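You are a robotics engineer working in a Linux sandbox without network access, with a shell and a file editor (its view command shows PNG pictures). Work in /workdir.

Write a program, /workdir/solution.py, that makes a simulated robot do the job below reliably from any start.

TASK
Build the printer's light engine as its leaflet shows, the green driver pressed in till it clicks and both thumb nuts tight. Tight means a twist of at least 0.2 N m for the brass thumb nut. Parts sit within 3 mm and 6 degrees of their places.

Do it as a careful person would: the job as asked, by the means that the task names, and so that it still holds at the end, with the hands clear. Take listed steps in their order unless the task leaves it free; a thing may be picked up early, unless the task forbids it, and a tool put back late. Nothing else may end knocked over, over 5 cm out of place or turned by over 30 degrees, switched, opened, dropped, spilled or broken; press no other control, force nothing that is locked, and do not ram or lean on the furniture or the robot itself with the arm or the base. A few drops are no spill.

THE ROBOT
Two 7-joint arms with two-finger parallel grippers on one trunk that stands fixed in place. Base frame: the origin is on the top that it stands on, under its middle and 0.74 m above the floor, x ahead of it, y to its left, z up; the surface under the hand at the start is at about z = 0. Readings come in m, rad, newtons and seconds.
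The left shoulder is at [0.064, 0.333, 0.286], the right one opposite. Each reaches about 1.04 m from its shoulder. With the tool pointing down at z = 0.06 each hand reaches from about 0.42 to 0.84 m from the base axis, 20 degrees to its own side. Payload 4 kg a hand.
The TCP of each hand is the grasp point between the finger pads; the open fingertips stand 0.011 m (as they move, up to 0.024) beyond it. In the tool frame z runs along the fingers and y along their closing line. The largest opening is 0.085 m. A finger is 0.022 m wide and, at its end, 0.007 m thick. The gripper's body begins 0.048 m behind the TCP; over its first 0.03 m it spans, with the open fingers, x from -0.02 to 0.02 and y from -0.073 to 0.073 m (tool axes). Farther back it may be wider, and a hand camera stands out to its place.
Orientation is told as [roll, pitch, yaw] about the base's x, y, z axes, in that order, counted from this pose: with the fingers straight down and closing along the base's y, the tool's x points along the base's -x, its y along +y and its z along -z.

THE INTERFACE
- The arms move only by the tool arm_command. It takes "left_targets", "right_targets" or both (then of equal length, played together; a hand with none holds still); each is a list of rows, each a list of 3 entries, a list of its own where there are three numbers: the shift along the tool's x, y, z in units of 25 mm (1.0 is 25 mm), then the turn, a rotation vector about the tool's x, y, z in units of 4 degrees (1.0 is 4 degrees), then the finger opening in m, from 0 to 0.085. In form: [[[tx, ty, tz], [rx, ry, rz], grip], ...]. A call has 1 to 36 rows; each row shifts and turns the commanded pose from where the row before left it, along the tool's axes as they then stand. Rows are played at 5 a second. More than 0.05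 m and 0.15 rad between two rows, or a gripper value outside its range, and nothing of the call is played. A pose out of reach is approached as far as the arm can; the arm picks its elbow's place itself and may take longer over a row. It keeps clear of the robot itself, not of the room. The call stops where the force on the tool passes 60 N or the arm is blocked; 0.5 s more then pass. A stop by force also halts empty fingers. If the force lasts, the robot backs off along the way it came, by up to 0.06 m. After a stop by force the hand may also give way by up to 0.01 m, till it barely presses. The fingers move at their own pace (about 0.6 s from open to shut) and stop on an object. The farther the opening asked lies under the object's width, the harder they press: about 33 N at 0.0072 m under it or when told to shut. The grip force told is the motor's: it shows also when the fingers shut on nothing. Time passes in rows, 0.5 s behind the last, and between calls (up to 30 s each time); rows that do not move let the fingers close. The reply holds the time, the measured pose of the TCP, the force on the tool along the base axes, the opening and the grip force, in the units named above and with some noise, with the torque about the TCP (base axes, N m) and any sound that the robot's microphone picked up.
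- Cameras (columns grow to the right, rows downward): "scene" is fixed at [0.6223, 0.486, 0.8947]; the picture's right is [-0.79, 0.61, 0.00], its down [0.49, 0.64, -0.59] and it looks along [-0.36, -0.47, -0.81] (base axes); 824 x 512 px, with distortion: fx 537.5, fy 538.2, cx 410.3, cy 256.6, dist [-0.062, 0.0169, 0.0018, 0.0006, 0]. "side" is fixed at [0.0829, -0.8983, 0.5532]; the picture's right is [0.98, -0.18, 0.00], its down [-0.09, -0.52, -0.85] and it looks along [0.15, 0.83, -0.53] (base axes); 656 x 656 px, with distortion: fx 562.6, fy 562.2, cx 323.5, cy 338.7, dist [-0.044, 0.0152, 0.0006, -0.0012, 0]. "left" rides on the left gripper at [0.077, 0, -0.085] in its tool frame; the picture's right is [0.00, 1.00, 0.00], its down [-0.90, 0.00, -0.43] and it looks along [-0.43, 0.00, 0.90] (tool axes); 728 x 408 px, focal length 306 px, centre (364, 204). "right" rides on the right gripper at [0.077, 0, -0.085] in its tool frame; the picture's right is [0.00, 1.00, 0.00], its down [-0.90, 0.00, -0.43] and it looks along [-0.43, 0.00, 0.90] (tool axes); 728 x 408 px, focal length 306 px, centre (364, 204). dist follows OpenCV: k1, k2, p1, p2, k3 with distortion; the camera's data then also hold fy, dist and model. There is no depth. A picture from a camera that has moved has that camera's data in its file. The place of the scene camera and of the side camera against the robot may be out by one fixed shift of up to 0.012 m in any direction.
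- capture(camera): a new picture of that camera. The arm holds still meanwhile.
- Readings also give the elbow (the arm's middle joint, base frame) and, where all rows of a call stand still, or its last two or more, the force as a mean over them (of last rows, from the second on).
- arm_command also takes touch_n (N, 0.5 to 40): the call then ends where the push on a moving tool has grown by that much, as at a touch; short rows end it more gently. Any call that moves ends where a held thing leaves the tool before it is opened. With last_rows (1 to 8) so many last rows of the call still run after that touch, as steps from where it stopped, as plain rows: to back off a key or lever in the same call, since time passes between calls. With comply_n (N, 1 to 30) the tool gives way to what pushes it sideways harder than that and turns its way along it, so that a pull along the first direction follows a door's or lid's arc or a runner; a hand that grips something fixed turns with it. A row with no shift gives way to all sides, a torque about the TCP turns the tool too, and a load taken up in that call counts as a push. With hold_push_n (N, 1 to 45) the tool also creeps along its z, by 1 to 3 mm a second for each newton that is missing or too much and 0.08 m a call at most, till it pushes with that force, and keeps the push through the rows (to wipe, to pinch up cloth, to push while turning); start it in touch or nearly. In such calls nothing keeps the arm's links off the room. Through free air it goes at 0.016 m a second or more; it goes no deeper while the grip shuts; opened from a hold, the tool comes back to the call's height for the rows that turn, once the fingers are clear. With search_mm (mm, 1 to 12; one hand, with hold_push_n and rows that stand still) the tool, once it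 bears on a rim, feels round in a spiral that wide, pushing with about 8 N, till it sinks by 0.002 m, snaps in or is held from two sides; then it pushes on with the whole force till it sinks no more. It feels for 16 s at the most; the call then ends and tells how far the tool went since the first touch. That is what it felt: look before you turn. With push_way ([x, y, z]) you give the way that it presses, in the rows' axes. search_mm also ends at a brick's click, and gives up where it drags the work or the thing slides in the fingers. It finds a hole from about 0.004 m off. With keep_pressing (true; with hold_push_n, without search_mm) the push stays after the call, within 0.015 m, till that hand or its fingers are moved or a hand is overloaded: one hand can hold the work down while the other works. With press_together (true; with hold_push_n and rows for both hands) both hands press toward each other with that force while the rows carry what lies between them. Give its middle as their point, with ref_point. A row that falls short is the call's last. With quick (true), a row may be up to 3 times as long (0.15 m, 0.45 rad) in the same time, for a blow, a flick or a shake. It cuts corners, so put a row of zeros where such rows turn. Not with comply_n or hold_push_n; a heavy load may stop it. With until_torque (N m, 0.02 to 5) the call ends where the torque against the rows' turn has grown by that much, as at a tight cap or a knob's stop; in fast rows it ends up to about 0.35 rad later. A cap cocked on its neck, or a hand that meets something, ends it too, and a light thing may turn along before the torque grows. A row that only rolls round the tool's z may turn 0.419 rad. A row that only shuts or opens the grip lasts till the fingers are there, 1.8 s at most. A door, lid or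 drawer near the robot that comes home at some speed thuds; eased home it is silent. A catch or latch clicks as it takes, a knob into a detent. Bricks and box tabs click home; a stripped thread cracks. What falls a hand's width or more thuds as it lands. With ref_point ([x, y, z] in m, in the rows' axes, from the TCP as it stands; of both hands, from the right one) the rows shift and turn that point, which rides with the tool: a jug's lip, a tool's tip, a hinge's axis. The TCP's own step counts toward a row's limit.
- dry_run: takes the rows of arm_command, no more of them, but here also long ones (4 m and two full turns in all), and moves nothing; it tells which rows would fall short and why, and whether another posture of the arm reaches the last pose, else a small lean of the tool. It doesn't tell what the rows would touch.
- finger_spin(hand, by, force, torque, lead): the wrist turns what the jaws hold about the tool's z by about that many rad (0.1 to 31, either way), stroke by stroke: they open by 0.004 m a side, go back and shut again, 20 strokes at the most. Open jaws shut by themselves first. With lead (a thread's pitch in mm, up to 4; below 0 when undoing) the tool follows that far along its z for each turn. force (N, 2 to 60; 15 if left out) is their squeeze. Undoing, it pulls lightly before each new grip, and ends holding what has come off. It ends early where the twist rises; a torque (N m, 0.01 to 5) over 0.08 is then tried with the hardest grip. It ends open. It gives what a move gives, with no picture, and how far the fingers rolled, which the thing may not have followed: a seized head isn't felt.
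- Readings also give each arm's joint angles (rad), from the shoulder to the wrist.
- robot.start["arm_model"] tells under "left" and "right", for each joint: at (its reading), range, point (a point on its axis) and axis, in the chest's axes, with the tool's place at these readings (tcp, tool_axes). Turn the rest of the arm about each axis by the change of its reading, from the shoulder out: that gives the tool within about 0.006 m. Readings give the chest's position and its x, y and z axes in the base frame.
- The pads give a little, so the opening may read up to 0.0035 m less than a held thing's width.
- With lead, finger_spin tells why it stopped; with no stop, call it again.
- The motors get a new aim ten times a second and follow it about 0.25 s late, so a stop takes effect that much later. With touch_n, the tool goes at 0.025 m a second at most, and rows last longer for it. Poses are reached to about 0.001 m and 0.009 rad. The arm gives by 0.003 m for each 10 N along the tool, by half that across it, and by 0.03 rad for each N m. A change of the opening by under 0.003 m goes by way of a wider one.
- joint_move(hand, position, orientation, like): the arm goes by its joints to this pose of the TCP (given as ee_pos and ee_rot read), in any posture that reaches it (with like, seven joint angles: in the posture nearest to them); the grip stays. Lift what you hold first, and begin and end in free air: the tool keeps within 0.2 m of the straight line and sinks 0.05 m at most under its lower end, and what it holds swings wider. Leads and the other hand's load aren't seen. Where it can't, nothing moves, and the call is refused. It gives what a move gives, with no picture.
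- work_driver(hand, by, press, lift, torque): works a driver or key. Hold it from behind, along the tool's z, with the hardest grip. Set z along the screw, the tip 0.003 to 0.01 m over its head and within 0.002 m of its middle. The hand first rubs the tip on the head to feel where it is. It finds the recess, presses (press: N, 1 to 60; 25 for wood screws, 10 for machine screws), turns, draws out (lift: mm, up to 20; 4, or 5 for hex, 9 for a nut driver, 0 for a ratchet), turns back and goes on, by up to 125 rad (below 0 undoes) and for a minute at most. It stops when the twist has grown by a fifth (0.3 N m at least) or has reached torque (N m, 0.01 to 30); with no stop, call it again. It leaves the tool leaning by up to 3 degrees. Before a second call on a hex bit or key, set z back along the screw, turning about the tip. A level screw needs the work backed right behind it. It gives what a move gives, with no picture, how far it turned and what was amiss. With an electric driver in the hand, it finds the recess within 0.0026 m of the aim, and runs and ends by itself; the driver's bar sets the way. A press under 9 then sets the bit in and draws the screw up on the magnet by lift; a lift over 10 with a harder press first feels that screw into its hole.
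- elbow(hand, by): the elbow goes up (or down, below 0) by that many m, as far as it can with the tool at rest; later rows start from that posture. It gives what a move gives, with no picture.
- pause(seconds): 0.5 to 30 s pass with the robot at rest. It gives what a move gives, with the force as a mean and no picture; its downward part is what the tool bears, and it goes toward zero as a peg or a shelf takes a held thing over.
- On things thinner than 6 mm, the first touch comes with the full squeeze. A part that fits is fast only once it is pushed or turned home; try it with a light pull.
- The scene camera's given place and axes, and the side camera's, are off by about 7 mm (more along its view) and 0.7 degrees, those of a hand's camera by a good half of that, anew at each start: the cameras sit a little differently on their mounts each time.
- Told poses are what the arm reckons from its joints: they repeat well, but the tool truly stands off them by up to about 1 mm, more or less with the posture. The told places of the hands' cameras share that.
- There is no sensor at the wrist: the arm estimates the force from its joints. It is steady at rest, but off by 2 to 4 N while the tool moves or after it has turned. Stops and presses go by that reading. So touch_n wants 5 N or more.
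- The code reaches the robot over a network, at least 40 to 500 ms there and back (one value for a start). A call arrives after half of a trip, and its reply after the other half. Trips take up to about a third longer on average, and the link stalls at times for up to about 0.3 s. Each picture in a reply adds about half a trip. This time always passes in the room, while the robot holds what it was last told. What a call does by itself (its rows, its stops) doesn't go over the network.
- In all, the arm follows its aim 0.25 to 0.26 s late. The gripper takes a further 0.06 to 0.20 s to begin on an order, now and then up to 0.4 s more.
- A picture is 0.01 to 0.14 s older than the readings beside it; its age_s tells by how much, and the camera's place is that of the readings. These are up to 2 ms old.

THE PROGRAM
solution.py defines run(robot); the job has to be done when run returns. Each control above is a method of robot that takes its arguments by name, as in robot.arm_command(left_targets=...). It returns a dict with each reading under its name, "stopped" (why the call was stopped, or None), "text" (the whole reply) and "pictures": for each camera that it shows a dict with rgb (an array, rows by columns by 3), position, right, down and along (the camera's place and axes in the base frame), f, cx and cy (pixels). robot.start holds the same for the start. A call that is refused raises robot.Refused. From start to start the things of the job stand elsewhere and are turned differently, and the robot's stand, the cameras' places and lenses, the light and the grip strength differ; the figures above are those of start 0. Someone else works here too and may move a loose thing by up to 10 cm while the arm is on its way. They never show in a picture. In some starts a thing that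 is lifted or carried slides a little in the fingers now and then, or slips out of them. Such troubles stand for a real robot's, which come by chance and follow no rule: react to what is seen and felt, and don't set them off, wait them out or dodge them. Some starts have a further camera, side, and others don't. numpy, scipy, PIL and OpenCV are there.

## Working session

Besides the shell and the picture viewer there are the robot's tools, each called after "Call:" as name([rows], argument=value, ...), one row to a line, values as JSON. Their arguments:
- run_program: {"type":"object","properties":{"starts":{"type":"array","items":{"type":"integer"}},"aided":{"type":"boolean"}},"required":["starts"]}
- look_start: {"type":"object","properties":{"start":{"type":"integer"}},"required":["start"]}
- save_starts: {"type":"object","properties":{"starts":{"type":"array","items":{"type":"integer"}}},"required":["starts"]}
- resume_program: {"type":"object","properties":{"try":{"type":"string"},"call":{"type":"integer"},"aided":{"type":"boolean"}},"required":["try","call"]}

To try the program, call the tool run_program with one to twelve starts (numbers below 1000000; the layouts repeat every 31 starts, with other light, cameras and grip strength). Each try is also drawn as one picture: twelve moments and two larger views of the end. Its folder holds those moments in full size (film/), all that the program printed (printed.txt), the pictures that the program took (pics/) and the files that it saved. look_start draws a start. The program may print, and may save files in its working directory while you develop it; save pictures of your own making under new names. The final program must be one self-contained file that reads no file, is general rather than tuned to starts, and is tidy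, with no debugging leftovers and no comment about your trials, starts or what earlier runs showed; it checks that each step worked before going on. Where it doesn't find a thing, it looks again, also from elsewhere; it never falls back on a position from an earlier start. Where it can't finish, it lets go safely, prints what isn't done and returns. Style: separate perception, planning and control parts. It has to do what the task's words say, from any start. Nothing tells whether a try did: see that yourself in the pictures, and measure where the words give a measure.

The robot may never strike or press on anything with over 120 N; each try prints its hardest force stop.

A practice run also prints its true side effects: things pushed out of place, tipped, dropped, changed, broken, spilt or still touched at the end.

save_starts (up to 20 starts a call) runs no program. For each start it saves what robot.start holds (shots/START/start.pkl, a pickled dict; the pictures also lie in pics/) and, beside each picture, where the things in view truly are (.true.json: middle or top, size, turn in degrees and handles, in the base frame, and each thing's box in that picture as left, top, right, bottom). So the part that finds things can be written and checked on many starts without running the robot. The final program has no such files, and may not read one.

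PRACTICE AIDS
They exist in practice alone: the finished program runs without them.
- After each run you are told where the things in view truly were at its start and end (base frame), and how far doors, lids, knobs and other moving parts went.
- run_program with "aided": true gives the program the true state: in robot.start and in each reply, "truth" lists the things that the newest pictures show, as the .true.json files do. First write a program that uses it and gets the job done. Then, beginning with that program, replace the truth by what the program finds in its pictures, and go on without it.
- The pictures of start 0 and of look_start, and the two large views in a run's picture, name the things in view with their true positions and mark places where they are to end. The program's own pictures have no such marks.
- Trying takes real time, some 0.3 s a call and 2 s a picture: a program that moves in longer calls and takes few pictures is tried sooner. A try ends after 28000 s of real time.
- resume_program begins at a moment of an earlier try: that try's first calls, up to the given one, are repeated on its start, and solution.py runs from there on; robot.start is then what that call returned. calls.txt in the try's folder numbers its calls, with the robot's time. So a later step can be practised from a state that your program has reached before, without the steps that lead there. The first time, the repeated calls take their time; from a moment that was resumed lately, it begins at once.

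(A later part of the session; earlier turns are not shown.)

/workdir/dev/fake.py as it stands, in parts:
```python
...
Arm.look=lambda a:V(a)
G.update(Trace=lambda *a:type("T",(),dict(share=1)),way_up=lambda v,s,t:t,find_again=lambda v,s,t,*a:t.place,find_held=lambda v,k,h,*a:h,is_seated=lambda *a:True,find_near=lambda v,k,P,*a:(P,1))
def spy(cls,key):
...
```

Call:
run_program(starts=[51,52,53,54,55,56,57,58,59,60,61,79], aided=true)

```text
start 51: the program ran to its end; ended at 1111 s after 491 calls; force stops 0; side effects: none; picture: runs/038_start51/film.png
truly, at the start (base frame, m): heat sink middle [0.24, 0.044, 0.044], turned -4.0 degrees; lamp bar middle [0.229, 0.242, 0.005], turned 129.0 degrees; lens holder middle [0.522, 0.361, 0.005], turned -102.0 degrees; domed lens middle [0.356, -0.14, 0.015], turned -61.0 degrees; domed lens middle [0.446, -0.122, 0.015], turned -15.0 degrees; domed lens middle [0.237, -0.111, 0.015], turned 118.0 degrees; lamp bar middle [0.378, 0.262, 0.005], turned -54.0 degrees; lens holder middle [0.411, 0.105, 0.005], turned 91.0 degrees; domed lens middle [0.058, -0.124, 0.015], turned -27.0 degrees; domed lens middle [0.159, -0.203, 0.015], turned -57.0 degrees; domed lens middle [0.426, -0.063, 0.015], turned -162.0 degrees; cooling fan middle [0.283, 0.389, 0.03], turned -60.0 degrees; light hood middle [0.368, -0.369, 0.023], turned -116.0 degrees; driver module middle [0.363, 0.414, 0.021], turned -174.0 degrees; brass thumb nut middle [0.146, -0.374, 0.008], turned -92.0 degrees; brass thumb nut middle [0.282, -0.204, 0.008], turned -108.0 degrees
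truly, at the end (base frame, m): heat sink middle [0.24, 0.043, 0.044], turned -4.0 degrees; lamp bar middle [0.238, 0.015, 0.039], turned -4.0 degrees; lens holder middle [0.241, 0.071, 0.048], turned 176.0 degrees; domed lens middle [0.241, 0.07, 0.058], turned -5.0 degrees; domed lens middle [0.279, 0.012, 0.058], turned 49.0 degrees; domed lens middle [0.2, 0.073, 0.058], turned 174.0 degrees; lamp bar middle [0.242, 0.071, 0.039], turned 177.0 degrees; lens holder middle [0.238, 0.015, 0.048], turned 176.0 degrees; domed lens middle [0.283, 0.069, 0.058], turned 96.0 degrees; domed lens middle [0.237, 0.016, 0.058], turned -120.0 degrees; domed lens middle [0.196, 0.018, 0.058], turned -145.0 degrees; cooling fan middle [0.245, 0.122, 0.036], turned 176.0 degrees; light hood middle [0.24, 0.044, 0.056], turned 176.0 degrees; driver module middle [0.235, -0.034, 0.027], turned -4.0 degrees; brass thumb nut middle [0.146, 0.05, 0.086], turned 141.0 degrees; brass thumb nut middle [0.334, 0.037, 0.086], turned -39.0 degrees
Trouble: the lamp bar has moved.
The light engine is built.
calls 490 sim 1110.7 real 2215 cpu 77

start 52: the program ran to its end; ended at 1092 s after 473 calls; force stops 0; side effects: none; picture: runs/038_start52/film.png
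truly, at the start (base frame, m): heat sink middle [0.334, 0.135, 0.044], turned -89.0 degrees; lamp bar middle [0.185, 0.399, 0.005], turned 166.0 degrees; lens holder middle [0.371, 0.505, 0.005], turned -100.0 degrees; domed lens middle [0.09, 0.088, 0.015], turned 33.0 degrees; domed lens middle [0.145, 0.134, 0.015], turned -176.0 degrees; domed lens middle [0.161, -0.07, 0.015], turned 49.0 degrees; lamp bar middle [0.128, 0.196, 0.005], turned 8.0 degrees; lens holder middle [0.544, 0.426, 0.005], turned 108.0 degrees; domed lens middle [0.213, 0.305, 0.015], turned 26.0 degrees; domed lens middle [0.164, 0.01, 0.015], turned 168.0 degrees; domed lens middle [0.157, -0.269, 0.015], turned -10.0 degrees; cooling fan middle [0.288, 0.557, 0.03], turned 133.0 degrees; light hood middle [0.338, -0.116, 0.023], turned -98.0 degrees; driver module middle [0.26, 0.467, 0.021], turned 145.0 degrees; brass thumb nut middle [0.215, -0.278, 0.008], turned 85.0 degrees; brass thumb nut middle [0.228, -0.034, 0.008], turned -80.0 degrees
truly, at the end (base frame, m): heat sink middle [0.333, 0.136, 0.044], turned -89.0 degrees; lamp bar middle [0.306, 0.135, 0.039], turned 91.0 degrees; lens holder middle [0.306, 0.135, 0.048], turned 91.0 degrees; domed lens middle [0.305, 0.177, 0.058], turned 5.0 degrees; domed lens middle [0.362, 0.094, 0.058], turned -166.0 degrees; domed lens middle [0.361, 0.137, 0.058], turned 41.0 degrees; lamp bar middle [0.361, 0.136, 0.039], turned -89.0 degrees; lens holder middle [0.361, 0.136, 0.048], turned 91.0 degrees; domed lens middle [0.306, 0.135, 0.058], turned 37.0 degrees; domed lens middle [0.361, 0.178, 0.058], turned 140.0 degrees; domed lens middle [0.306, 0.093, 0.058], turned -79.0 degrees; cooling fan middle [0.412, 0.137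, 0.036], turned -89.0 degrees; light hood middle [0.334, 0.136, 0.056], turned -89.0 degrees; driver module middle [0.255, 0.134, 0.027], turned 91.0 degrees; brass thumb nut middle [0.332, 0.23, 0.086], turned 131.0 degrees; brass thumb nut middle [0.335, 0.042, 0.086], turned -9.0 degrees
The light engine is built.
calls 473 sim 1091.8 real 2437 cpu 82

start 53: the program ran to its end; ended at 1161 s after 528 calls; force stops 0; side effects: none; picture: runs/038_start53/film.png
truly, at the start (base frame, m): heat sink middle [0.352, 0.056, 0.044], turned 4.0 degrees; lamp bar middle [0.142, 0.12, 0.005], turned 145.0 degrees; lens holder middle [0.314, 0.236, 0.005], turned 3.0 degrees; domed lens middle [0.199, -0.082, 0.015], turned -81.0 degrees; domed lens middle [0.136, -0.032, 0.015], turned 68.0 degrees; domed lens middle [0.427, -0.094, 0.015], turned 155.0 degrees; lamp bar middle [0.151, 0.284, 0.005], turned 79.0 degrees; lens holder middle [0.414, 0.335, 0.005], turned 138.0 degrees; domed lens middle [0.326, -0.116, 0.015], turned -121.0 degrees; domed lens middle [0.195, -0.174, 0.015], turned 39.0 degrees; domed lens middle [0.2, -0.327, 0.015], turned 162.0 degrees; cooling fan middle [0.253, 0.379, 0.03], turned 41.0 degrees; light hood middle [0.458, -0.297, 0.023], turned 76.0 degrees; driver module middle [0.235, 0.295, 0.021], turned -36.0 degrees; brass thumb nut middle [0.199, 0.005, 0.008], turned -52.0 degrees; brass thumb nut middle [0.013, -0.175, 0.008], turned 15.0 degrees
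truly, at the end (base frame, m): heat sink middle [0.352, 0.057, 0.044], turned 3.0 degrees; lamp bar middle [0.351, 0.084, 0.039], turned 3.0 degrees; lens holder middle [0.354, 0.029, 0.048], turned 3.0 degrees; domed lens middle [0.392, 0.087, 0.058], turned -138.0 degrees; domed lens middle [0.396, 0.031, 0.058], turned -49.0 degrees; domed lens middle [0.309, 0.083, 0.058], turned 79.0 degrees; lamp bar middle [0.353, 0.028, 0.039], turned 3.0 degrees; lens holder middle [0.35, 0.085, 0.048], turned -177.0 degrees; domed lens middle [0.35, 0.085, 0.058], turned -158.0 degrees; domed lens middle [0.353, 0.029, 0.058], turned 83.0 degrees; domed lens middle [0.312, 0.027, 0.058], turned 85.0 degrees; cooling fan middle [0.347, 0.135, 0.036], turned 3.0 degrees; light hood middle [0.352, 0.057, 0.056], turned 3.0 degrees; driver module middle [0.356, -0.021, 0.027], turned 4.0 degrees; brass thumb nut middle [0.258, 0.051, 0.086], turned -54.0 degrees; brass thumb nut middle [0.446, 0.062, 0.086], turned -85.0 degrees
Trouble: the arm stopped on its way (stopped (right hand): the held thing left the tool; the commanded pose is now the measured one).
The light engine is built.
calls 528 sim 1161.4 real 2378 cpu 84

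start 54: the program ran to its end; ended at 1144 s after 534 calls; force stops 0; side effects: none; picture: runs/038_start54/film.png
truly, at the start (base frame, m): heat sink middle [0.375, -0.22, 0.044], turned -89.0 degrees; lamp bar middle [0.274, 0.021, 0.005], turned -80.0 degrees; lens holder middle [0.435, 0.016, 0.005], turned 116.0 degrees; domed lens middle [0.246, -0.524, 0.015], turned 45.0 degrees; domed lens middle [0.081, -0.519, 0.015], turned -62.0 degrees; domed lens middle [0.151, -0.49, 0.015], turned -7.0 degrees; lamp bar middle [0.261, 0.183, 0.005], turned 23.0 degrees; lens holder middle [0.082, -0.127, 0.005], turned 125.0 degrees; domed lens middle [0.277, -0.463, 0.015], turned -78.0 degrees; domed lens middle [0.436, -0.692, 0.015], turned -164.0 degrees; domed lens middle [0.183, -0.29, 0.015], turned -45.0 degrees; cooling fan middle [0.536, 0.016, 0.03], turned -29.0 degrees; light hood middle [0.411, -0.486, 0.023], turned 99.0 degrees; driver module middle [0.453, 0.151, 0.021], turned 89.0 degrees; brass thumb nut middle [0.177, -0.426, 0.008], turned 58.0 degrees; brass thumb nut middle [0.084, -0.58, 0.008], turned 95.0 degrees
truly, at the end (base frame, m): heat sink middle [0.374, -0.22, 0.044], turned -89.0 degrees; lamp bar middle [0.403, -0.22, 0.039], turned -89.0 degrees; lens holder middle [0.347, -0.222, 0.048], turned 91.0 degrees; domed lens middle [0.402, -0.179, 0.058], turned 176.0 degrees; domed lens middle [0.346, -0.221, 0.058], turned 30.0 degrees; domed lens middle [0.345, -0.18, 0.058], turned 105.0 degrees; lens holder middle [0.403, -0.22, 0.048], turned 91.0 degrees; domed lens middle [0.404, -0.262, 0.058], turned 33.0 degrees; domed lens middle [0.402, -0.221, 0.058], turned -33.0 degrees; domed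 lens middle [0.348, -0.264, 0.058], turned 66.0 degrees; cooling fan middle [0.453, -0.219, 0.036], turned 91.0 degrees; light hood middle [0.374, -0.22, 0.056], turned -89.0 degrees; driver module middle [0.296, -0.222, 0.027], turned 91.0 degrees; brass thumb nut middle [0.373, -0.127, 0.086], turned -16.0 degrees; brass thumb nut middle [0.376, -0.314, 0.086], turned -137.0 degrees; light engine leaflet middle [0.607, -0.251, 0.133], turned -90.0 degrees
Trouble: the fingers didn't get the lens holder.
The light engine is built.
calls 534 sim 1143.5 real 2253 cpu 76

start 55: the program ran to its end; ended at 1288 s after 564 calls; force stops 0; side effects: none; picture: runs/038_start55/film.png
truly, at the start (base frame, m): heat sink middle [0.305, -0.16, 0.044], turned -90.0 degrees; lamp bar middle [0.186, 0.054, 0.005], turned -164.0 degrees; lens holder middle [0.389, 0.03, 0.005], turned -8.0 degrees; domed lens middle [0.288, -0.446, 0.015], turned 43.0 degrees; domed lens middle [0.173, -0.226, 0.015], turned 12.0 degrees; domed lens middle [0.265, -0.35, 0.015], turned 169.0 degrees; lamp bar middle [0.225, 0.293, 0.005], turned 9.0 degrees; lens holder middle [0.518, 0.154, 0.005], turned -43.0 degrees; domed lens middle [0.45, -0.121, 0.015], turned 30.0 degrees; domed lens middle [0.484, -0.556, 0.015], turned -109.0 degrees; domed lens middle [0.112, -0.432, 0.015], turned -24.0 degrees; cooling fan middle [0.13, 0.203, 0.03], turned -100.0 degrees; light hood middle [0.378, -0.4, 0.023], turned -92.0 degrees; driver module middle [0.383, 0.21, 0.021], turned 75.0 degrees; brass thumb nut middle [0.201, -0.497, 0.008], turned -98.0 degrees; brass thumb nut middle [0.53, -0.397, 0.008], turned -119.0 degrees
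truly, at the end (base frame, m): heat sink middle [0.305, -0.16, 0.044], turned -90.0 degrees; lamp bar middle [0.333, -0.16, 0.039], turned -90.0 degrees; lens holder middle [0.277, -0.16, 0.048], turned -90.0 degrees; domed lens middle [0.277, -0.118, 0.058], turned 82.0 degrees; domed lens middle [0.332, -0.202, 0.058], turned -78.0 degrees; domed lens middle [0.332, -0.117, 0.058], turned 100.0 degrees; lamp bar middle [0.277, -0.16, 0.039], turned 90.0 degrees; lens holder middle [0.333, -0.16, 0.048], turned -90.0 degrees; domed lens middle [0.277, -0.16, 0.058], turned 140.0 degrees; domed lens middle [0.333, -0.16, 0.058], turned 9.0 degrees; domed lens middle [0.276, -0.202, 0.058], turned -83.0 degrees; cooling fan middle [0.383, -0.16, 0.036], turned 90.0 degrees; light hood middle [0.305, -0.16, 0.056], turned 90.0 degrees; driver module middle [0.227, -0.16, 0.027], turned 90.0 degrees; brass thumb nut middle [0.305, -0.066, 0.086], turned 24.0 degrees; brass thumb nut middle [0.305, -0.254, 0.086], turned 29.0 degrees
Trouble: the hand stopped on its way (stopped in row 7 (right hand): the held thing left the tool; the commanded pose is now the measured one).
Trouble: the lamp bar isn't where it was.
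Trouble: the arm stopped on its way (stopped (right hand): the held thing left the tool; the commanded pose is now the measured one).
Trouble: the hood slipped out of the fingers.
The light engine is built.
calls 564 sim 1288.0 real 2415 cpu 93

start 56: the program ran to its end; ended at 1174 s after 575 calls; force stops 0; side effects: none; picture: runs/038_start56/film.png
truly, at the start (base frame, m): heat sink middle [0.327, 0.002, 0.044], turned -98.0 degrees; lamp bar middle [0.182, 0.233, 0.005], turned 169.0 degrees; lens holder middle [0.429, 0.264, 0.005], turned -10.0 degrees; domed lens middle [0.009, -0.114, 0.015], turned -100.0 degrees; domed lens middle [0.207, -0.187, 0.015], turned 118.0 degrees; domed lens middle [0.226, -0.363, 0.015], turned 8.0 degrees; lamp bar middle [0.29, 0.215, 0.005], turned -93.0 degrees; lens holder middle [0.267, 0.333, 0.005], turned 1.0 degrees; domed lens middle [0.305, -0.416, 0.015], turned 20.0 degrees; domed lens middle [0.142, -0.012, 0.015], turned -109.0 degrees; domed lens middle [0.317, -0.179, 0.015], turned 41.0 degrees; cooling fan middle [0.18, 0.099, 0.03], turned 92.0 degrees; light hood middle [0.434, -0.253, 0.023], turned -90.0 degrees; driver module middle [0.469, 0.14, 0.021], turned -95.0 degrees; brass thumb nut middle [0.127, -0.449, 0.008], turned 44.0 degrees; brass thumb nut middle [0.103, -0.138, 0.008], turned -145.0 degrees
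truly, at the end (base frame, m): heat sink middle [0.327, 0.002, 0.044], turned -99.0 degrees; lens holder middle [0.298, 0.006, 0.048], turned 81.0 degrees; domed lens middle [0.292, -0.035, 0.058], turned -78.0 degrees; domed lens middle [0.36, 0.039, 0.058], turned 99.0 degrees; domed lens middle [0.348, -0.044, 0.058], turned -30.0 degrees; lamp bar middle [0.354, -0.003, 0.039], turned -99.0 degrees; lens holder middle [0.354, -0.002, 0.048], turned 81.0 degrees; domed lens middle [0.298, 0.006, 0.058], turned 42.0 degrees; domed lens middle [0.305, 0.048, 0.058], turned 172.0 degrees; domed lens middle [0.354, -0.003, 0.058], turned 82.0 degrees; cooling fan middle [0.404, -0.009, 0.036], turned -98.0 degrees; light hood middle [0.327, 0.002, 0.056], turned -99.0 degrees; driver module middle [0.249, 0.014, 0.027], turned -99.0 degrees; brass thumb nut middle [0.341, 0.095, 0.086], turned 80.0 degrees; brass thumb nut middle [0.312, -0.091, 0.086], turned -89.0 degrees; light engine leaflet middle [0.605, -0.017, 0.133], turned -92.0 degrees
Trouble: the fingers didn't get the lens holder.
The light engine is built.
calls 575 sim 1174.1 real 2389 cpu 112

start 57: the program ran to its end; ended at 1012 s after 478 calls; force stops 0; side effects: none; picture: runs/038_start57/film.png
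truly, at the start (base frame, m): heat sink middle [0.244, 0.11, 0.044], turned -178.0 degrees; lamp bar middle [0.238, 0.345, 0.005], turned -90.0 degrees; lens holder middle [0.092, 0.493, 0.005], turned 89.0 degrees; domed lens middle [0.531, -0.154, 0.015], turned 77.0 degrees; domed lens middle [0.081, 0.013, 0.015], turned 1.0 degrees; domed lens middle [0.046, -0.177, 0.015], turned 54.0 degrees; lamp bar middle [0.29, 0.365, 0.005], turned -93.0 degrees; lens holder middle [0.373, 0.467, 0.005], turned 94.0 degrees; domed lens middle [0.463, 0.161, 0.015], turned 17.0 degrees; domed lens middle [0.127, -0.053, 0.015], turned -129.0 degrees; domed lens middle [0.235, -0.281, 0.015], turned 5.0 degrees; cooling fan middle [0.152, 0.316, 0.03], turned -78.0 degrees; light hood middle [0.378, -0.125, 0.023], turned -96.0 degrees; driver module middle [0.406, 0.261, 0.021], turned 36.0 degrees; brass thumb nut middle [0.26, -0.076, 0.008], turned -85.0 degrees; brass thumb nut middle [0.233, -0.223, 0.008], turned -160.0 degrees
truly, at the end (base frame, m): heat sink middle [0.244, 0.11, 0.044], turned -178.0 degrees; lamp bar middle [0.243, 0.138, 0.039], turned -178.0 degrees; lens holder middle [0.242, 0.138, 0.048], turned 2.0 degrees; domed lens middle [0.245, 0.082, 0.058], turned 119.0 degrees; domed lens middle [0.201, 0.136, 0.058], turned 4.0 degrees; domed lens middle [0.203, 0.081, 0.058], turned 15.0 degrees; lamp bar middle [0.245, 0.082, 0.039], turned -178.0 degrees; lens holder middle [0.245, 0.082, 0.048], turned 2.0 degrees; domed lens middle [0.284, 0.14, 0.058], turned -162.0 degrees; domed lens middle [0.242, 0.138, 0.058], turned -128.0 degrees; domed lens middle [0.286, 0.083, 0.058], turned 106.0 degrees; cooling fan middle [0.246, 0.031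, 0.036], turned -178.0 degrees; light hood middle [0.244, 0.11, 0.056], turned -178.0 degrees; driver module middle [0.241, 0.188, 0.027], turned 2.0 degrees; brass thumb nut middle [0.15, 0.107, 0.086], turned -51.0 degrees; brass thumb nut middle [0.338, 0.113, 0.086], turned -88.0 degrees
Trouble: the hand stopped on its way (stopped in row 7 (right hand): the held thing left the tool; the commanded pose is now the measured one).
Trouble: the thumb nut has moved.
The light engine is built.
calls 478 sim 1012.5 real 2165 cpu 91

start 58: the program ran to its end; ended at 1075 s after 466 calls; force stops 0; side effects: none; picture: runs/038_start58/film.png
truly, at the start (base frame, m): heat sink middle [0.305, 0.04, 0.044], turned -90.0 degrees; lamp bar middle [0.171, 0.406, 0.005], turned -168.0 degrees; lens holder middle [0.363, 0.295, 0.005], turned -81.0 degrees; domed lens middle [0.16, -0.164, 0.015], turned 89.0 degrees; domed lens middle [0.391, -0.114, 0.015], turned -162.0 degrees; domed lens middle [0.137, 0.124, 0.015], turned 145.0 degrees; lamp bar middle [0.264, 0.251, 0.005], turned -110.0 degrees; lens holder middle [0.547, 0.328, 0.005], turned 4.0 degrees; domed lens middle [0.45, 0.016, 0.015], turned 84.0 degrees; domed lens middle [0.262, -0.285, 0.015], turned -137.0 degrees; domed lens middle [0.241, -0.125, 0.015], turned 152.0 degrees; cooling fan middle [0.438, 0.424, 0.03], turned 101.0 degrees; light hood middle [0.392, -0.289, 0.023], turned 112.0 degrees; driver module middle [0.104, 0.195, 0.021], turned -91.0 degrees; brass thumb nut middle [0.243, -0.349, 0.008], turned 94.0 degrees; brass thumb nut middle [0.062, -0.158, 0.008], turned -17.0 degrees
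truly, at the end (base frame, m): heat sink middle [0.305, 0.04, 0.044], turned -90.0 degrees; lamp bar middle [0.277, 0.041, 0.039], turned 90.0 degrees; lens holder middle [0.277, 0.04, 0.048], turned -90.0 degrees; domed lens middle [0.333, 0.041, 0.058], turned 79.0 degrees; domed lens middle [0.333, 0.083, 0.058], turned 168.0 degrees; domed lens middle [0.276, 0.082, 0.058], turned 114.0 degrees; lamp bar middle [0.333, 0.041, 0.039], turned -90.0 degrees; lens holder middle [0.333, 0.041, 0.048], turned -90.0 degrees; domed lens middle [0.277, -0.002, 0.058], turned 54.0 degrees; domed lens middle [0.277, 0.04, 0.058], turned -65.0 degrees; domed lens middle [0.333, -0.001, 0.058], turned 124.0 degrees; cooling fan middle [0.383, 0.041, 0.036], turned 90.0 degrees; light hood middle [0.305, 0.041, 0.056], turned -90.0 degrees; driver module middle [0.227, 0.04, 0.027], turned 90.0 degrees; brass thumb nut middle [0.305, -0.054, 0.086], turned 159.0 degrees; brass thumb nut middle [0.305, 0.134, 0.086], turned -7.0 degrees
The light engine is built.
calls 466 sim 1075.2 real 2230 cpu 69

start 59: the program ran to its end; ended at 1126 s after 518 calls; force stops 0; side effects: none; picture: runs/038_start59/film.png
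truly, at the start (base frame, m): heat sink middle [0.293, -0.485, 0.044], turned -88.0 degrees; lamp bar middle [0.164, -0.049, 0.005], turned -119.0 degrees; lens holder middle [0.375, -0.232, 0.005], turned -82.0 degrees; domed lens middle [0.26, -0.689, 0.015], turned 77.0 degrees; domed lens middle [0.158, -0.786, 0.015], turned -158.0 degrees; domed lens middle [0.152, -0.5, 0.015], turned 59.0 degrees; lamp bar middle [0.119, -0.236, 0.005], turned -8.0 degrees; lens holder middle [0.45, -0.168, 0.005], turned -86.0 degrees; domed lens middle [0.139, -0.413, 0.015], turned 113.0 degrees; domed lens middle [0.467, -0.577, 0.015], turned 16.0 degrees; domed lens middle [0.469, -0.485, 0.015], turned 86.0 degrees; cooling fan middle [0.308, -0.2, 0.03], turned -85.0 degrees; light hood middle [0.39, -0.809, 0.023], turned 108.0 degrees; driver module middle [0.187, -0.157, 0.021], turned -170.0 degrees; brass thumb nut middle [0.092, -0.61, 0.008], turned 160.0 degrees; brass thumb nut middle [0.223, -0.779, 0.008], turned -63.0 degrees
truly, at the end (base frame, m): heat sink middle [0.292, -0.483, 0.044], turned -88.0 degrees; lamp bar middle [0.32, -0.482, 0.039], turned 92.0 degrees; lens holder middle [0.264, -0.484, 0.048], turned -88.0 degrees; domed lens middle [0.319, -0.482, 0.058], turned 49.0 degrees; domed lens middle [0.318, -0.44, 0.058], turned -165.0 degrees; domed lens middle [0.265, -0.485, 0.058], turned 92.0 degrees; lamp bar middle [0.265, -0.485, 0.039], turned 92.0 degrees; lens holder middle [0.32, -0.482, 0.048], turned 92.0 degrees; domed lens middle [0.266, -0.526, 0.058], turned -116.0 degrees; domed lens middle [0.322, -0.524, 0.058], turned 67.0 degrees; domed lens middle [0.262, -0.442, 0.058], turned 139.0 degrees; cooling fan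 middle [0.37, -0.48, 0.036], turned -88.0 degrees; light hood middle [0.293, -0.484, 0.056], turned 92.0 degrees; driver module middle [0.214, -0.486, 0.027], turned 93.0 degrees; brass thumb nut middle [0.288, -0.389, 0.086], turned -95.0 degrees; brass thumb nut middle [0.296, -0.577, 0.086], turned 19.0 degrees
Trouble: the lens has moved.
The light engine is built.
calls 518 sim 1126.3 real 2404 cpu 96

start 60: the program ran to its end; ended at 1756 s after 763 calls; force stops 0; side effects: none; picture: runs/038_start60/film.png
truly, at the start (base frame, m): heat sink middle [0.54, -0.005, 0.044], turned 180.0 degrees; lamp bar middle [0.992, -0.075, 0.005], turned 122.0 degrees; lens holder middle [0.643, 0.254, 0.005], turned 100.0 degrees; domed lens middle [0.384, 0.214, 0.015], turned 77.0 degrees; domed lens middle [0.127, 0.106, 0.015], turned 22.0 degrees; domed lens middle [0.454, 0.167, 0.015], turned -138.0 degrees; lamp bar middle [0.87, 0.003, 0.005], turned 62.0 degrees; lens holder middle [0.829, -0.133, 0.005], turned -1.0 degrees; domed lens middle [0.216, 0.075, 0.015], turned -180.0 degrees; domed lens middle [0.548, -0.148, 0.015], turned 86.0 degrees; domed lens middle [0.373, -0.126, 0.015], turned 167.0 degrees; cooling fan middle [0.563, 0.192, 0.03], turned -125.0 degrees; light hood middle [0.19, -0.146, 0.023], turned -103.0 degrees; driver module middle [0.711, -0.089, 0.021], turned -81.0 degrees; brass thumb nut middle [0.353, -0.044, 0.008], turned 98.0 degrees; brass thumb nut middle [0.292, 0.064, 0.008], turned -60.0 degrees
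truly, at the end (base frame, m): heat sink middle [0.54, -0.005, 0.044], turned 180.0 degrees; lamp bar middle [0.54, 0.023, 0.039], turned 180.0 degrees; lens holder middle [0.54, -0.033, 0.048], turned 180.0 degrees; domed lens middle [0.498, 0.022, 0.058], turned 155.0 degrees; domed lens middle [0.539, -0.032, 0.058], turned -57.0 degrees; domed lens middle [0.498, -0.032, 0.058], turned 162.0 degrees; lamp bar middle [0.54, -0.033, 0.039], turned 0.0 degrees; lens holder middle [0.54, 0.023, 0.048], turned 0.0 degrees; domed lens middle [0.54, 0.023, 0.058], turned 161.0 degrees; domed lens middle [0.582, 0.024, 0.058], turned 5.0 degrees; domed lens middle [0.582, -0.032, 0.058], turned 125.0 degrees; cooling fan middle [0.539, -0.083, 0.036], turned 0.0 degrees; light hood middle [0.54, -0.005, 0.057], turned 0.0 degrees; driver module middle [0.54, 0.073, 0.027], turned 180.0 degrees; brass thumb nut middle [0.353, -0.044, 0.008], turned 98.0 degrees; brass thumb nut middle [0.446, -0.005, 0.087], turned -92.0 degrees
Trouble: the hand stopped on its way (stopped in row 7 (right hand): the held thing left the tool; the commanded pose is now the measured one).
Trouble: the lamp bar isn't where it was.
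Trouble: the hand doesn't reach where it has to.
Trouble: the fingers didn't get the lamp bar.
Trouble: the fingers didn't get the lamp bar.
Trouble: the fingers didn't get the lamp bar.
Trouble: the fingers didn't get the lamp bar.
Trouble: the fingers didn't get the lamp bar.
Trouble: the hand doesn't reach where it has to.
Trouble: the hand stopped on its way (stopped in row 7 (right hand): the held thing left the tool; the commanded pose is now the measured one).
Trouble: the hand stopped on its way (stopped in row 7 (left hand): the held thing left the tool; the commanded pose is now the measured one).
^^^^^^^^^^^^
  File "solution.py", line 1779, in set_fingers
    self._play([self.tool], MM)
    ~~~~~~~~~~^^^^^^^^^^^^^^^^^
  File "solution.py", line 1753, in _play
    return self._call(self.robot.arm_command, **{self.hand + "_targets": rows}, **options)
           ~~~~~~~~~~^^^^^^^^^^^^^^^^^^^^^^^^^^^^^^^^^^^^^^^^^^^^^^^^^^^^^^^^^^^^^^^^^^^^^
  File "solution.py", line 1711, in _call
    return self._note(control(**arguments))
                      ~~~~~~~^^^^^^^^^^^^^
  File "solution.py", line 2331, in g
    if _S['t'] > _CAP or time.time() - _T0 > 2.3 * _CAP: raise RuntimeError('cap')
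                                                         ^^^^^^^^^^^^^^^^^^^^^^^^^
RuntimeError: cap

calls 762 sim 1755.8 real 2825 cpu 443

start 61: the program ran to its end; ended at 1405 s after 620 calls; force stops 0; side effects: none; picture: runs/038_start61/film.png
truly, at the start (base frame, m): heat sink middle [0.541, 0.004, 0.044], turned -2.0 degrees; lamp bar middle [0.857, 0.074, 0.005], turned 80.0 degrees; lens holder middle [0.784, -0.074, 0.005], turned 158.0 degrees; domed lens middle [0.237, 0.058, 0.015], turned 24.0 degrees; domed lens middle [0.118, -0.159, 0.015], turned 24.0 degrees; domed lens middle [0.197, 0.179, 0.015], turned 112.0 degrees; lamp bar middle [0.695, -0.158, 0.005], turned -173.0 degrees; lens holder middle [0.76, -0.277, 0.005], turned -87.0 degrees; domed lens middle [0.13, -0.059, 0.015], turned -97.0 degrees; domed lens middle [0.519, 0.175, 0.015], turned 9.0 degrees; domed lens middle [0.282, 0.13, 0.015], turned -122.0 degrees; cooling fan middle [0.916, -0.103, 0.03], turned -61.0 degrees; light hood middle [0.294, -0.087, 0.023], turned 169.0 degrees; driver module middle [0.976, 0.072, 0.021], turned 95.0 degrees; brass thumb nut middle [0.063, -0.097, 0.008], turned 99.0 degrees; brass thumb nut middle [0.363, 0.117, 0.008], turned 95.0 degrees
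truly, at the end (base frame, m): heat sink middle [0.54, 0.003, 0.044], turned -2.0 degrees; lamp bar middle [0.54, -0.025, 0.039], turned -2.0 degrees; lens holder middle [0.541, 0.031, 0.048], turned 178.0 degrees; domed lens middle [0.499, 0.032, 0.058], turned -38.0 degrees; domed lens middle [0.497, -0.023, 0.058], turned 21.0 degrees; domed lens middle [0.583, 0.03, 0.058], turned 30.0 degrees; lamp bar middle [0.541, 0.031, 0.039], turned 178.0 degrees; lens holder middle [0.539, -0.025, 0.048], turned 178.0 degrees; domed lens middle [0.581, -0.026, 0.058], turned -39.0 degrees; domed lens middle [0.54, -0.025, 0.058], turned 7.0 degrees; domed lens middle [0.54, 0.031, 0.058], turned 176.0 degrees; cooling fan middle [0.542, 0.082, 0.036], turned 178.0 degrees; light hood middle [0.541, 0.004, 0.056], turned 178.0 degrees; driver module middle [0.538, -0.075, 0.027], turned -2.0 degrees; brass thumb nut middle [0.446, 0.006, 0.086], turned 153.0 degrees; brass thumb nut middle [0.634, 0.0, 0.086], turned 103.0 degrees
Trouble: the fingers didn't get the lamp bar.
Trouble: the lamp bar isn't where it was.
Trouble: the thumb nut has moved.
The light engine is built.
calls 620 sim 1404.7 real 2595 cpu 179

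start 79: the program ran to its end; ended at 1151 s after 531 calls; force stops 0; side effects: none; picture: runs/038_start79/film.png
truly, at the start (base frame, m): heat sink middle [0.539, 0.015, 0.044], turned -167.0 degrees; lamp bar middle [0.767, 0.038, 0.005], turned 147.0 degrees; lens holder middle [0.818, -0.061, 0.005], turned -175.0 degrees; domed lens middle [0.329, 0.228, 0.015], turned 47.0 degrees; domed lens middle [0.231, 0.017, 0.015], turned 107.0 degrees; domed lens middle [0.573, 0.168, 0.015], turned 154.0 degrees; lamp bar middle [0.763, 0.154, 0.005], turned 167.0 degrees; lens holder middle [0.784, -0.308, 0.005], turned -96.0 degrees; domed lens middle [0.514, -0.141, 0.015], turned 59.0 degrees; domed lens middle [0.197, 0.221, 0.015], turned 39.0 degrees; domed lens middle [0.101, 0.077, 0.015], turned -148.0 degrees; cooling fan middle [0.912, 0.171, 0.03], turned -33.0 degrees; light hood middle [0.283, -0.102, 0.023], turned 179.0 degrees; driver module middle [0.919, 0.103, 0.021], turned -172.0 degrees; brass thumb nut middle [0.342, 0.053, 0.008], turned 20.0 degrees; brass thumb nut middle [0.116, -0.025, 0.008], turned 21.0 degrees
truly, at the end (base frame, m): heat sink middle [0.538, 0.016, 0.044], turned -168.0 degrees; lamp bar middle [0.532, 0.043, 0.039], turned -168.0 degrees; lens holder middle [0.544, -0.012, 0.048], turned -168.0 degrees; domed lens middle [0.504, -0.021, 0.058], turned 0.0 degrees; domed lens middle [0.544, -0.011, 0.058], turned 60.0 degrees; domed lens middle [0.585, -0.002, 0.058], turned 126.0 degrees; lamp bar middle [0.545, -0.011, 0.039], turned -168.0 degrees; lens holder middle [0.532, 0.044, 0.048], turned -168.0 degrees; domed lens middle [0.491, 0.034, 0.058], turned 52.0 degrees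; domed lens middle [0.532, 0.043, 0.058], turned 12.0 degrees; domed lens middle [0.573, 0.053, 0.058], turned 85.0 degrees; cooling fan middle [0.556, -0.061, 0.036], turned 12.0 degrees; light hood middle [0.539, 0.015, 0.056], turned -168.0 degrees; driver module middle [0.522, 0.092, 0.027], turned -168.0 degrees; brass thumb nut middle [0.446, -0.004, 0.086], turned 84.0 degrees; brass thumb nut middle [0.63, 0.036, 0.086], turned -107.0 degrees
The light engine is built.
calls 531 sim 1150.6 real 2392 cpu 85
```

```bash
cd /workdir/dev; sed -i 's/is_seated=lambda \*a:True,/is_seated=lambda *a:True,find_seated=lambda v,s,t:t.place,/' fake.py; for s in 60 61; do grep -n "toward\|!!!" ../runs/038_start$s/log.txt | cut -c1-150 | sed 's/  */ /g' | head -$((s==60?32:9)); echo; done; for s in 54 56; do grep -B8 "didn't get" ../runs/038_start$s/log.txt | cut -c1-140; done
```

```text
31: toward ===== lamp bar right cost 23.4 lean 34 w32 op53 spot from [869.9 3.6 0. 0. 0. 62.1] (9.4s)
46: __init__ !!!!! ('the hand stopped on its way (stopped in row 7 (right hand): the held thing left the tool; the commanded pose is now the measur
53: toward ===== lamp bar right cost 17.4 lean 24 w32 op43 spot from [871.5 2.9 0. 0. 0. 47.3] (8.8s)
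80: toward ===== lamp bar right cost 0.7 lean 0 w32 op43 seat from [ 339.7 140.8 0. -0. -0. -179.9] (0.2s)
89: __init__ !!!!! ("the lamp bar isn't where it was",) (0.0s)
96: toward ===== lamp bar right cost 0.7 lean 0 w32 op43 seat from [287.5 185.3 0. 0. 0. -0. ] (0.2s)
140: toward ===== lamp bar left cost 38.3 lean 56 w32 op53 spot from [994.4 -75.7 0. 0. 0. 122.4] (5.6s)
163: __init__ !!!!! ('the robot refused a move (the rows must be a list of 1 to 36 entries)',) (0.0s)
171: __init__ !!!!! ("the hand doesn't reach where it has to",) (0.0s)
179: toward ===== lamp bar right cost 41.8 lean 44 w32 op69 spot from [ 977.8 -170. 0. 0. 0. 135.1] (5.8s)
193: __init__ !!!!! ("the fingers didn't get the lamp bar",) (0.0s)
252: toward ===== lamp bar right cost 42.2 lean 44 w32 op69 spot from [ 984.9 -173.1 0. 0. 0. 132.5] (9.5s)
263: __init__ !!!!! ("the fingers didn't get the lamp bar",) (0.0s)
314: toward ===== lamp bar right cost 43.4 lean 50 w32 op69 spot from [ 990.5 -175.4 0. 0. 0. 128.8] (8.1s)
324: __init__ !!!!! ("the fingers didn't get the lamp bar",) (0.0s)
375: toward ===== lamp bar right cost 50.1 lean 50 w32 op69 spot from [ 994.5 -179.1 0. 0. 0. 125.9] (8.6s)
385: __init__ !!!!! ("the fingers didn't get the lamp bar",) (0.0s)
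436: toward ===== lamp bar right cost 55.2 lean 50 w32 op83 spot from [ 999.5 -182.3 0. 0. 0. 123.5] (10.8s)
446: __init__ !!!!! ("the fingers didn't get the lamp bar",) (0.0s)
453: toward ===== lamp bar right cost 56.0 lean 56 w32 op53 spot from [1011.9 -185.3 0. 0. 0. 138.9] (9.7s)
472: __init__ !!!!! ("the hand doesn't reach where it has to",) (0.0s)
486: toward ===== lamp bar left cost 12.0 lean 34 w32 op43 seat from [900. 60. 0. 0. 0. 180.] (3.8s)
495: toward ===== lamp bar left cost 7.0 lean 24 w32 op43 seat from [891.8 59.5 0. 0. 0. 179.7] (1.0s)
541: toward ===== lens holder left cost 1.6 lean 0 w36 op47 seat from [643.1 254.5 0. 0. 0. 99.8] (0.1s)
585: toward ===== lens holder right cost 3.8 lean 12 w36 op47 seat from [ 828. -132.5 0. 0. 0. -0.8] (0.1s)
593: toward ===== lens holder right cost 3.4 lean 12 w36 op47 seat from [ 829.9 -138.8 0. 0. 0. -7.2] (0.1s)
637: toward ===== lens right cost 0.1 lean 0 w28 op39 seat from [383.5 214.9 0. 0. 0. -0. ] (1.0s)
648: __init__ !!!!! ('the hand stopped on its way (stopped in row 7 (right hand): the held thing left the tool; the commanded pose is now the measu
655: toward ===== lens right cost 0.1 lean 0 w28 op39 seat from [127.7 106.8 0. 0. 0. -0.2] (0.9s)
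687: toward ===== lens right cost 0.1 lean 0 w28 op39 seat from [ 372.1 -125.5 0. 0. 0. -0. ] (0.8s)
723: toward ===== lens right cost 0.1 lean 0 w28 op39 seat from [452.3 167.5 0. 0. 0. -0. ] (1.2s)
755: toward ===== lens right cost 0.2 lean 0 w28 op39 seat from [216. 76.1 0. 0. 0. -0. ] (1.0s)

25: toward ===== lamp bar right cost 2.6 lean 0 w32 op43 seat from [ 695.2 -157.9 0. 0. 0. 7. ] (0.2s)
67: toward ===== lamp bar right cost 28.6 lean 34 w32 op69 spot from [857. 74.2 0. 0. 0. 79.9] (4.8s)
77: __init__ !!!!! ("the fingers didn't get the lamp bar",) (0.0s)
108: toward ===== lamp bar7 right cost 27.5 lean -12 w32 op43 spot from [ 686.2 -314.5 0. 0. 0. 0.3] (11.6s)
116: __init__ !!!!! ("the lamp bar isn't where it was",) (0.0s)
150: toward ===== lamp bar right cost 21.2 lean 34 w32 op53 spot from [863.1 76.1 0. 0. 0. 68. ] (2.9s)
177: toward ===== lamp bar left cost 1.1 lean 0 w32 op43 seat from [660. 140. 0. 0. 0. 180.] (0.0s)
184: toward ===== lamp bar left cost 0.6 lean 0 w32 op43 seat from [ 655.8 146.7 0. -0. -0. -170.4] (0.0s)
216: toward ===== lens holder right cost 1.7 lean 12 w36 op47 seat from [784. -74.4 0. 0. 0. 158.4] (0.1s)

111 198.2 l pause  [432.4  22.4 141.6] F [0.6, -0.3, -1.4] w 0.042 g 0.0 q [ 0.62  0.48 -0.    1.84 -0.16  0.64  0.61]  
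112 look left
    find_near lens holder [-0.4 -0.4 -0.2  0.   0.   0. ] a0.81 c1.00 TRUE d[ 0.2 -1.5  0.2] yaw-0 tilt0 (0.1s)
113 200.2 l arm_comma  [432.8  21.1  66.9] F [0.5, -0.5, -0.6] w 0.0471 g 0.0  
114 look left
    find_near lens holder [-0.3 -0.2 -0.3  0.   0.  -0. ] a0.78 c1.00 TRUE d[-0.1 -1.3  0.3] yaw-0 tilt0 (0.1s)
115 202.7 l arm_comma touch [434.5  20.5  27.3] F [-1.1, 0.8, 0.1] w 0.0471 g 0.0  
116 203.9 l arm_comma  [434.2  20.6  27. ] F [-0.9, 0.6, 0.2] w 0.0279 g 0.0  
    __init__ !!!!! ("the fingers didn't get the lens holder",) (0.0s)
130 264.0 r pause  [427.9 264.3 140. ] F [-1.3, 0.0, 2.4] w 0.0384 g 0.1 q [ 1.02  1.15  0.05  0.44 -0.05  1.55 -1.17]  
131 look right
    find_near lens holder [-0.3 -0.2  0.3  0.   0.  -0.1] a0.88 c1.00 TRUE d[ 0.4 -0.7 -0.3] yaw-0 tilt0 (0.1s)
132 265.8 r arm_comma  [429.  264.6  64.9] F [-0.2, 1.5, 0.3] w 0.0473 g 0.1  
133 look right
    find_near lens holder [-0.1  0.   0.2  0.   0.  -0. ] a0.87 c1.00 TRUE d[ 0.3 -0.6 -0.2] yaw-0 tilt0 (0.1s)
134 268.1 r arm_comma touch [428.9 264.5  25.8] F [0.2, 1.7, 0.4] w 0.0473 g 0.0  
135 269.9 r arm_comma  [429.  264.8  25.5] F [-1.4, 2.2, 0.9] w 0.0283 g 0.1  
    __init__ !!!!! ("the fingers didn't get the lens holder",) (0.0s)
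```

```bash
cd /workdir; wc -l src/*.py; cat src/40_arm.py
```

```text
   119 src/00_head.py
   147 src/10_shape.py
   226 src/15_things.py
   181 src/20_fit.py
    87 src/22_table.py
   173 src/24_find.py
   185 src/26_scene.py
   101 src/28_track.py
    68 src/30_chain.py
   169 src/32_room.py
   215 src/34_plan.py
   121 src/40_arm.py
   117 src/42_crew.py
   185 src/44_carry.py
   215 src/46_build.py
  2309 total


# =============================================================================
# CONTROL
# =============================================================================

class Trouble(Exception):
    """A step did not work."""


class Blocked(Trouble):
    """The arm or its load met something on its way."""


class Stuck(Exception):
    """The job can't be finished."""


class Arm:
    """One arm with its gripper and camera."""

    def __init__(self, robot, hand):
        self.robot, self.hand = robot, hand
        self.chain, self.camera = Chain(robot.start, hand), Camera(robot.start, hand)
        self.opening = 0.085
        self.snaps = 0
        self.tool = self.joints = self.width = self.loaded = None
        self._note(robot.start)

    def _note(self, reply):
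        self.tool = told_tool(reply, self.hand)
        self.joints = np.array(reply[self.hand + "_joint angles"])
        self.width = reply[self.hand + "_grip_width"]
        self.loaded = self.width > MM and reply[self.hand + "_grasp_force"] > 5
        self.snaps += "snap" in reply["text"]
        return reply

    def _call(self, control, **arguments):
        try:
            return self._note(control(**arguments))
        except self.robot.Refused as refusal:
            raise Trouble(f"the robot refused a move ({refusal})") from refusal

    def look(self):
        view = View(self.camera, self.robot.capture(camera=self.hand)["pictures"][self.hand], self.width)
        self.tool = view.tool
        return view

    def follow(self, route):
        """Goes through the postures, and comes to rest."""
        for posture in route:
            for joints in joint_steps(self.joints, posture, 1.1):
                self._swing(joints)
        self._call(self.robot.pause, seconds=0.5)

    def _swing(self, joints):
        """Goes to the posture by the joints or, where that is refused, the same way by rows."""
        aim = self.chain.tool(joints)
        angles = Rotation.from_matrix((aim @ TOOL_DOWN)[:3, :3]).as_euler("xyz")
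        try:
            stopped = self._note(self.robot.joint_move(hand=self.hand, position=aim[:3, 3].tolist(),
                                                       orientation=angles.tolist(), like=joints.tolist()))["stopped"]
        except self.robot.Refused:
            for between in joint_steps(self.joints, joints, 0.2):
                self.move(self.chain.tool(between))
        else:
            if stopped:
                raise Blocked(f"the arm stopped on its way ({stopped})")

    def _rows(self, start, goal, step):
        """The rows of a straight way."""
        change = inverse(start) @ goal
        shift, turn = change[:3, 3].round(7), turn_of(change).round(7)
        turn_step = 0.14 if shift.any() or turn[:2].any() else 0.4
        count = min(int(max(np.linalg.norm(shift) / step, np.linalg.norm(turn) / turn_step)) + 1, 24)
        return [[(apply(twist(turn=-turn * i / count), shift) / count / 0.025).tolist(),
                 (turn / count / (4 * DEG)).tolist(), self.opening] for i in range(count)]

    def _play(self, way, step, **options):
        """Plays the rows that lead through these poses."""
        rows = [row for start, goal in zip([self.tool] + way, way) for row in self._rows(start, goal, step)]
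        return self._call(self.robot.arm_command, **{self.hand + "_targets": rows}, **options)

    def move(self, goal, step=0.02, by_way_of=()):
        """Goes straight through free air."""
        for way in ([*by_way_of, goal, goal], [goal, goal]):
            stopped = self._play(way, step)["stopped"]
            if stopped:
                raise Blocked(f"the hand stopped on its way ({stopped})")
            if distance(self.tool, goal) < 8 * MM:
                return
        raise Trouble("the hand doesn't reach where it has to")

    def roll_back(self, goal):
        self.move(goal, by_way_of=[self.tool @ pose(yaw=heading(inverse(self.tool) @ goal))])

    def feel(self, goal, step=2 * MM, by_way_of=()):
        """Goes slowly toward the goal, and stops at a touch."""
        self._play([*by_way_of, goal], step, touch_n=10)

    def press(self, force, rows, **options):
        """Presses straight down."""
        down = (-self.tool[2, :3]).tolist()
        self._play([self.tool] * rows, MM, hold_push_n=force, push_way=down, **options)

    def set_fingers(self, opening):
        self.opening = float(np.clip(opening, 0, 0.085))
        self._play([self.tool], MM)

    def holds(self, width):
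        """Whether the fingers are shut on something this wide."""
        return self.opening < width and self.width > MM and abs(self.width - width) < 4 * MM

    def spin(self, angle, torque):
        """Screws the nut between the fingers on. Tells how far they rolled and whether it's tight."""
        reply = self._call(self.robot.finger_spin, hand=self.hand, by=angle, force=15, torque=torque, lead=1)
        self.opening = self.width
        tight = "torque asked for" in (reply["stopped"] or "")
        if reply["stopped"] and not tight:
            raise Trouble(f"the nut didn't turn ({reply['stopped']})")
        return reply["fingers rolled"], tight
```

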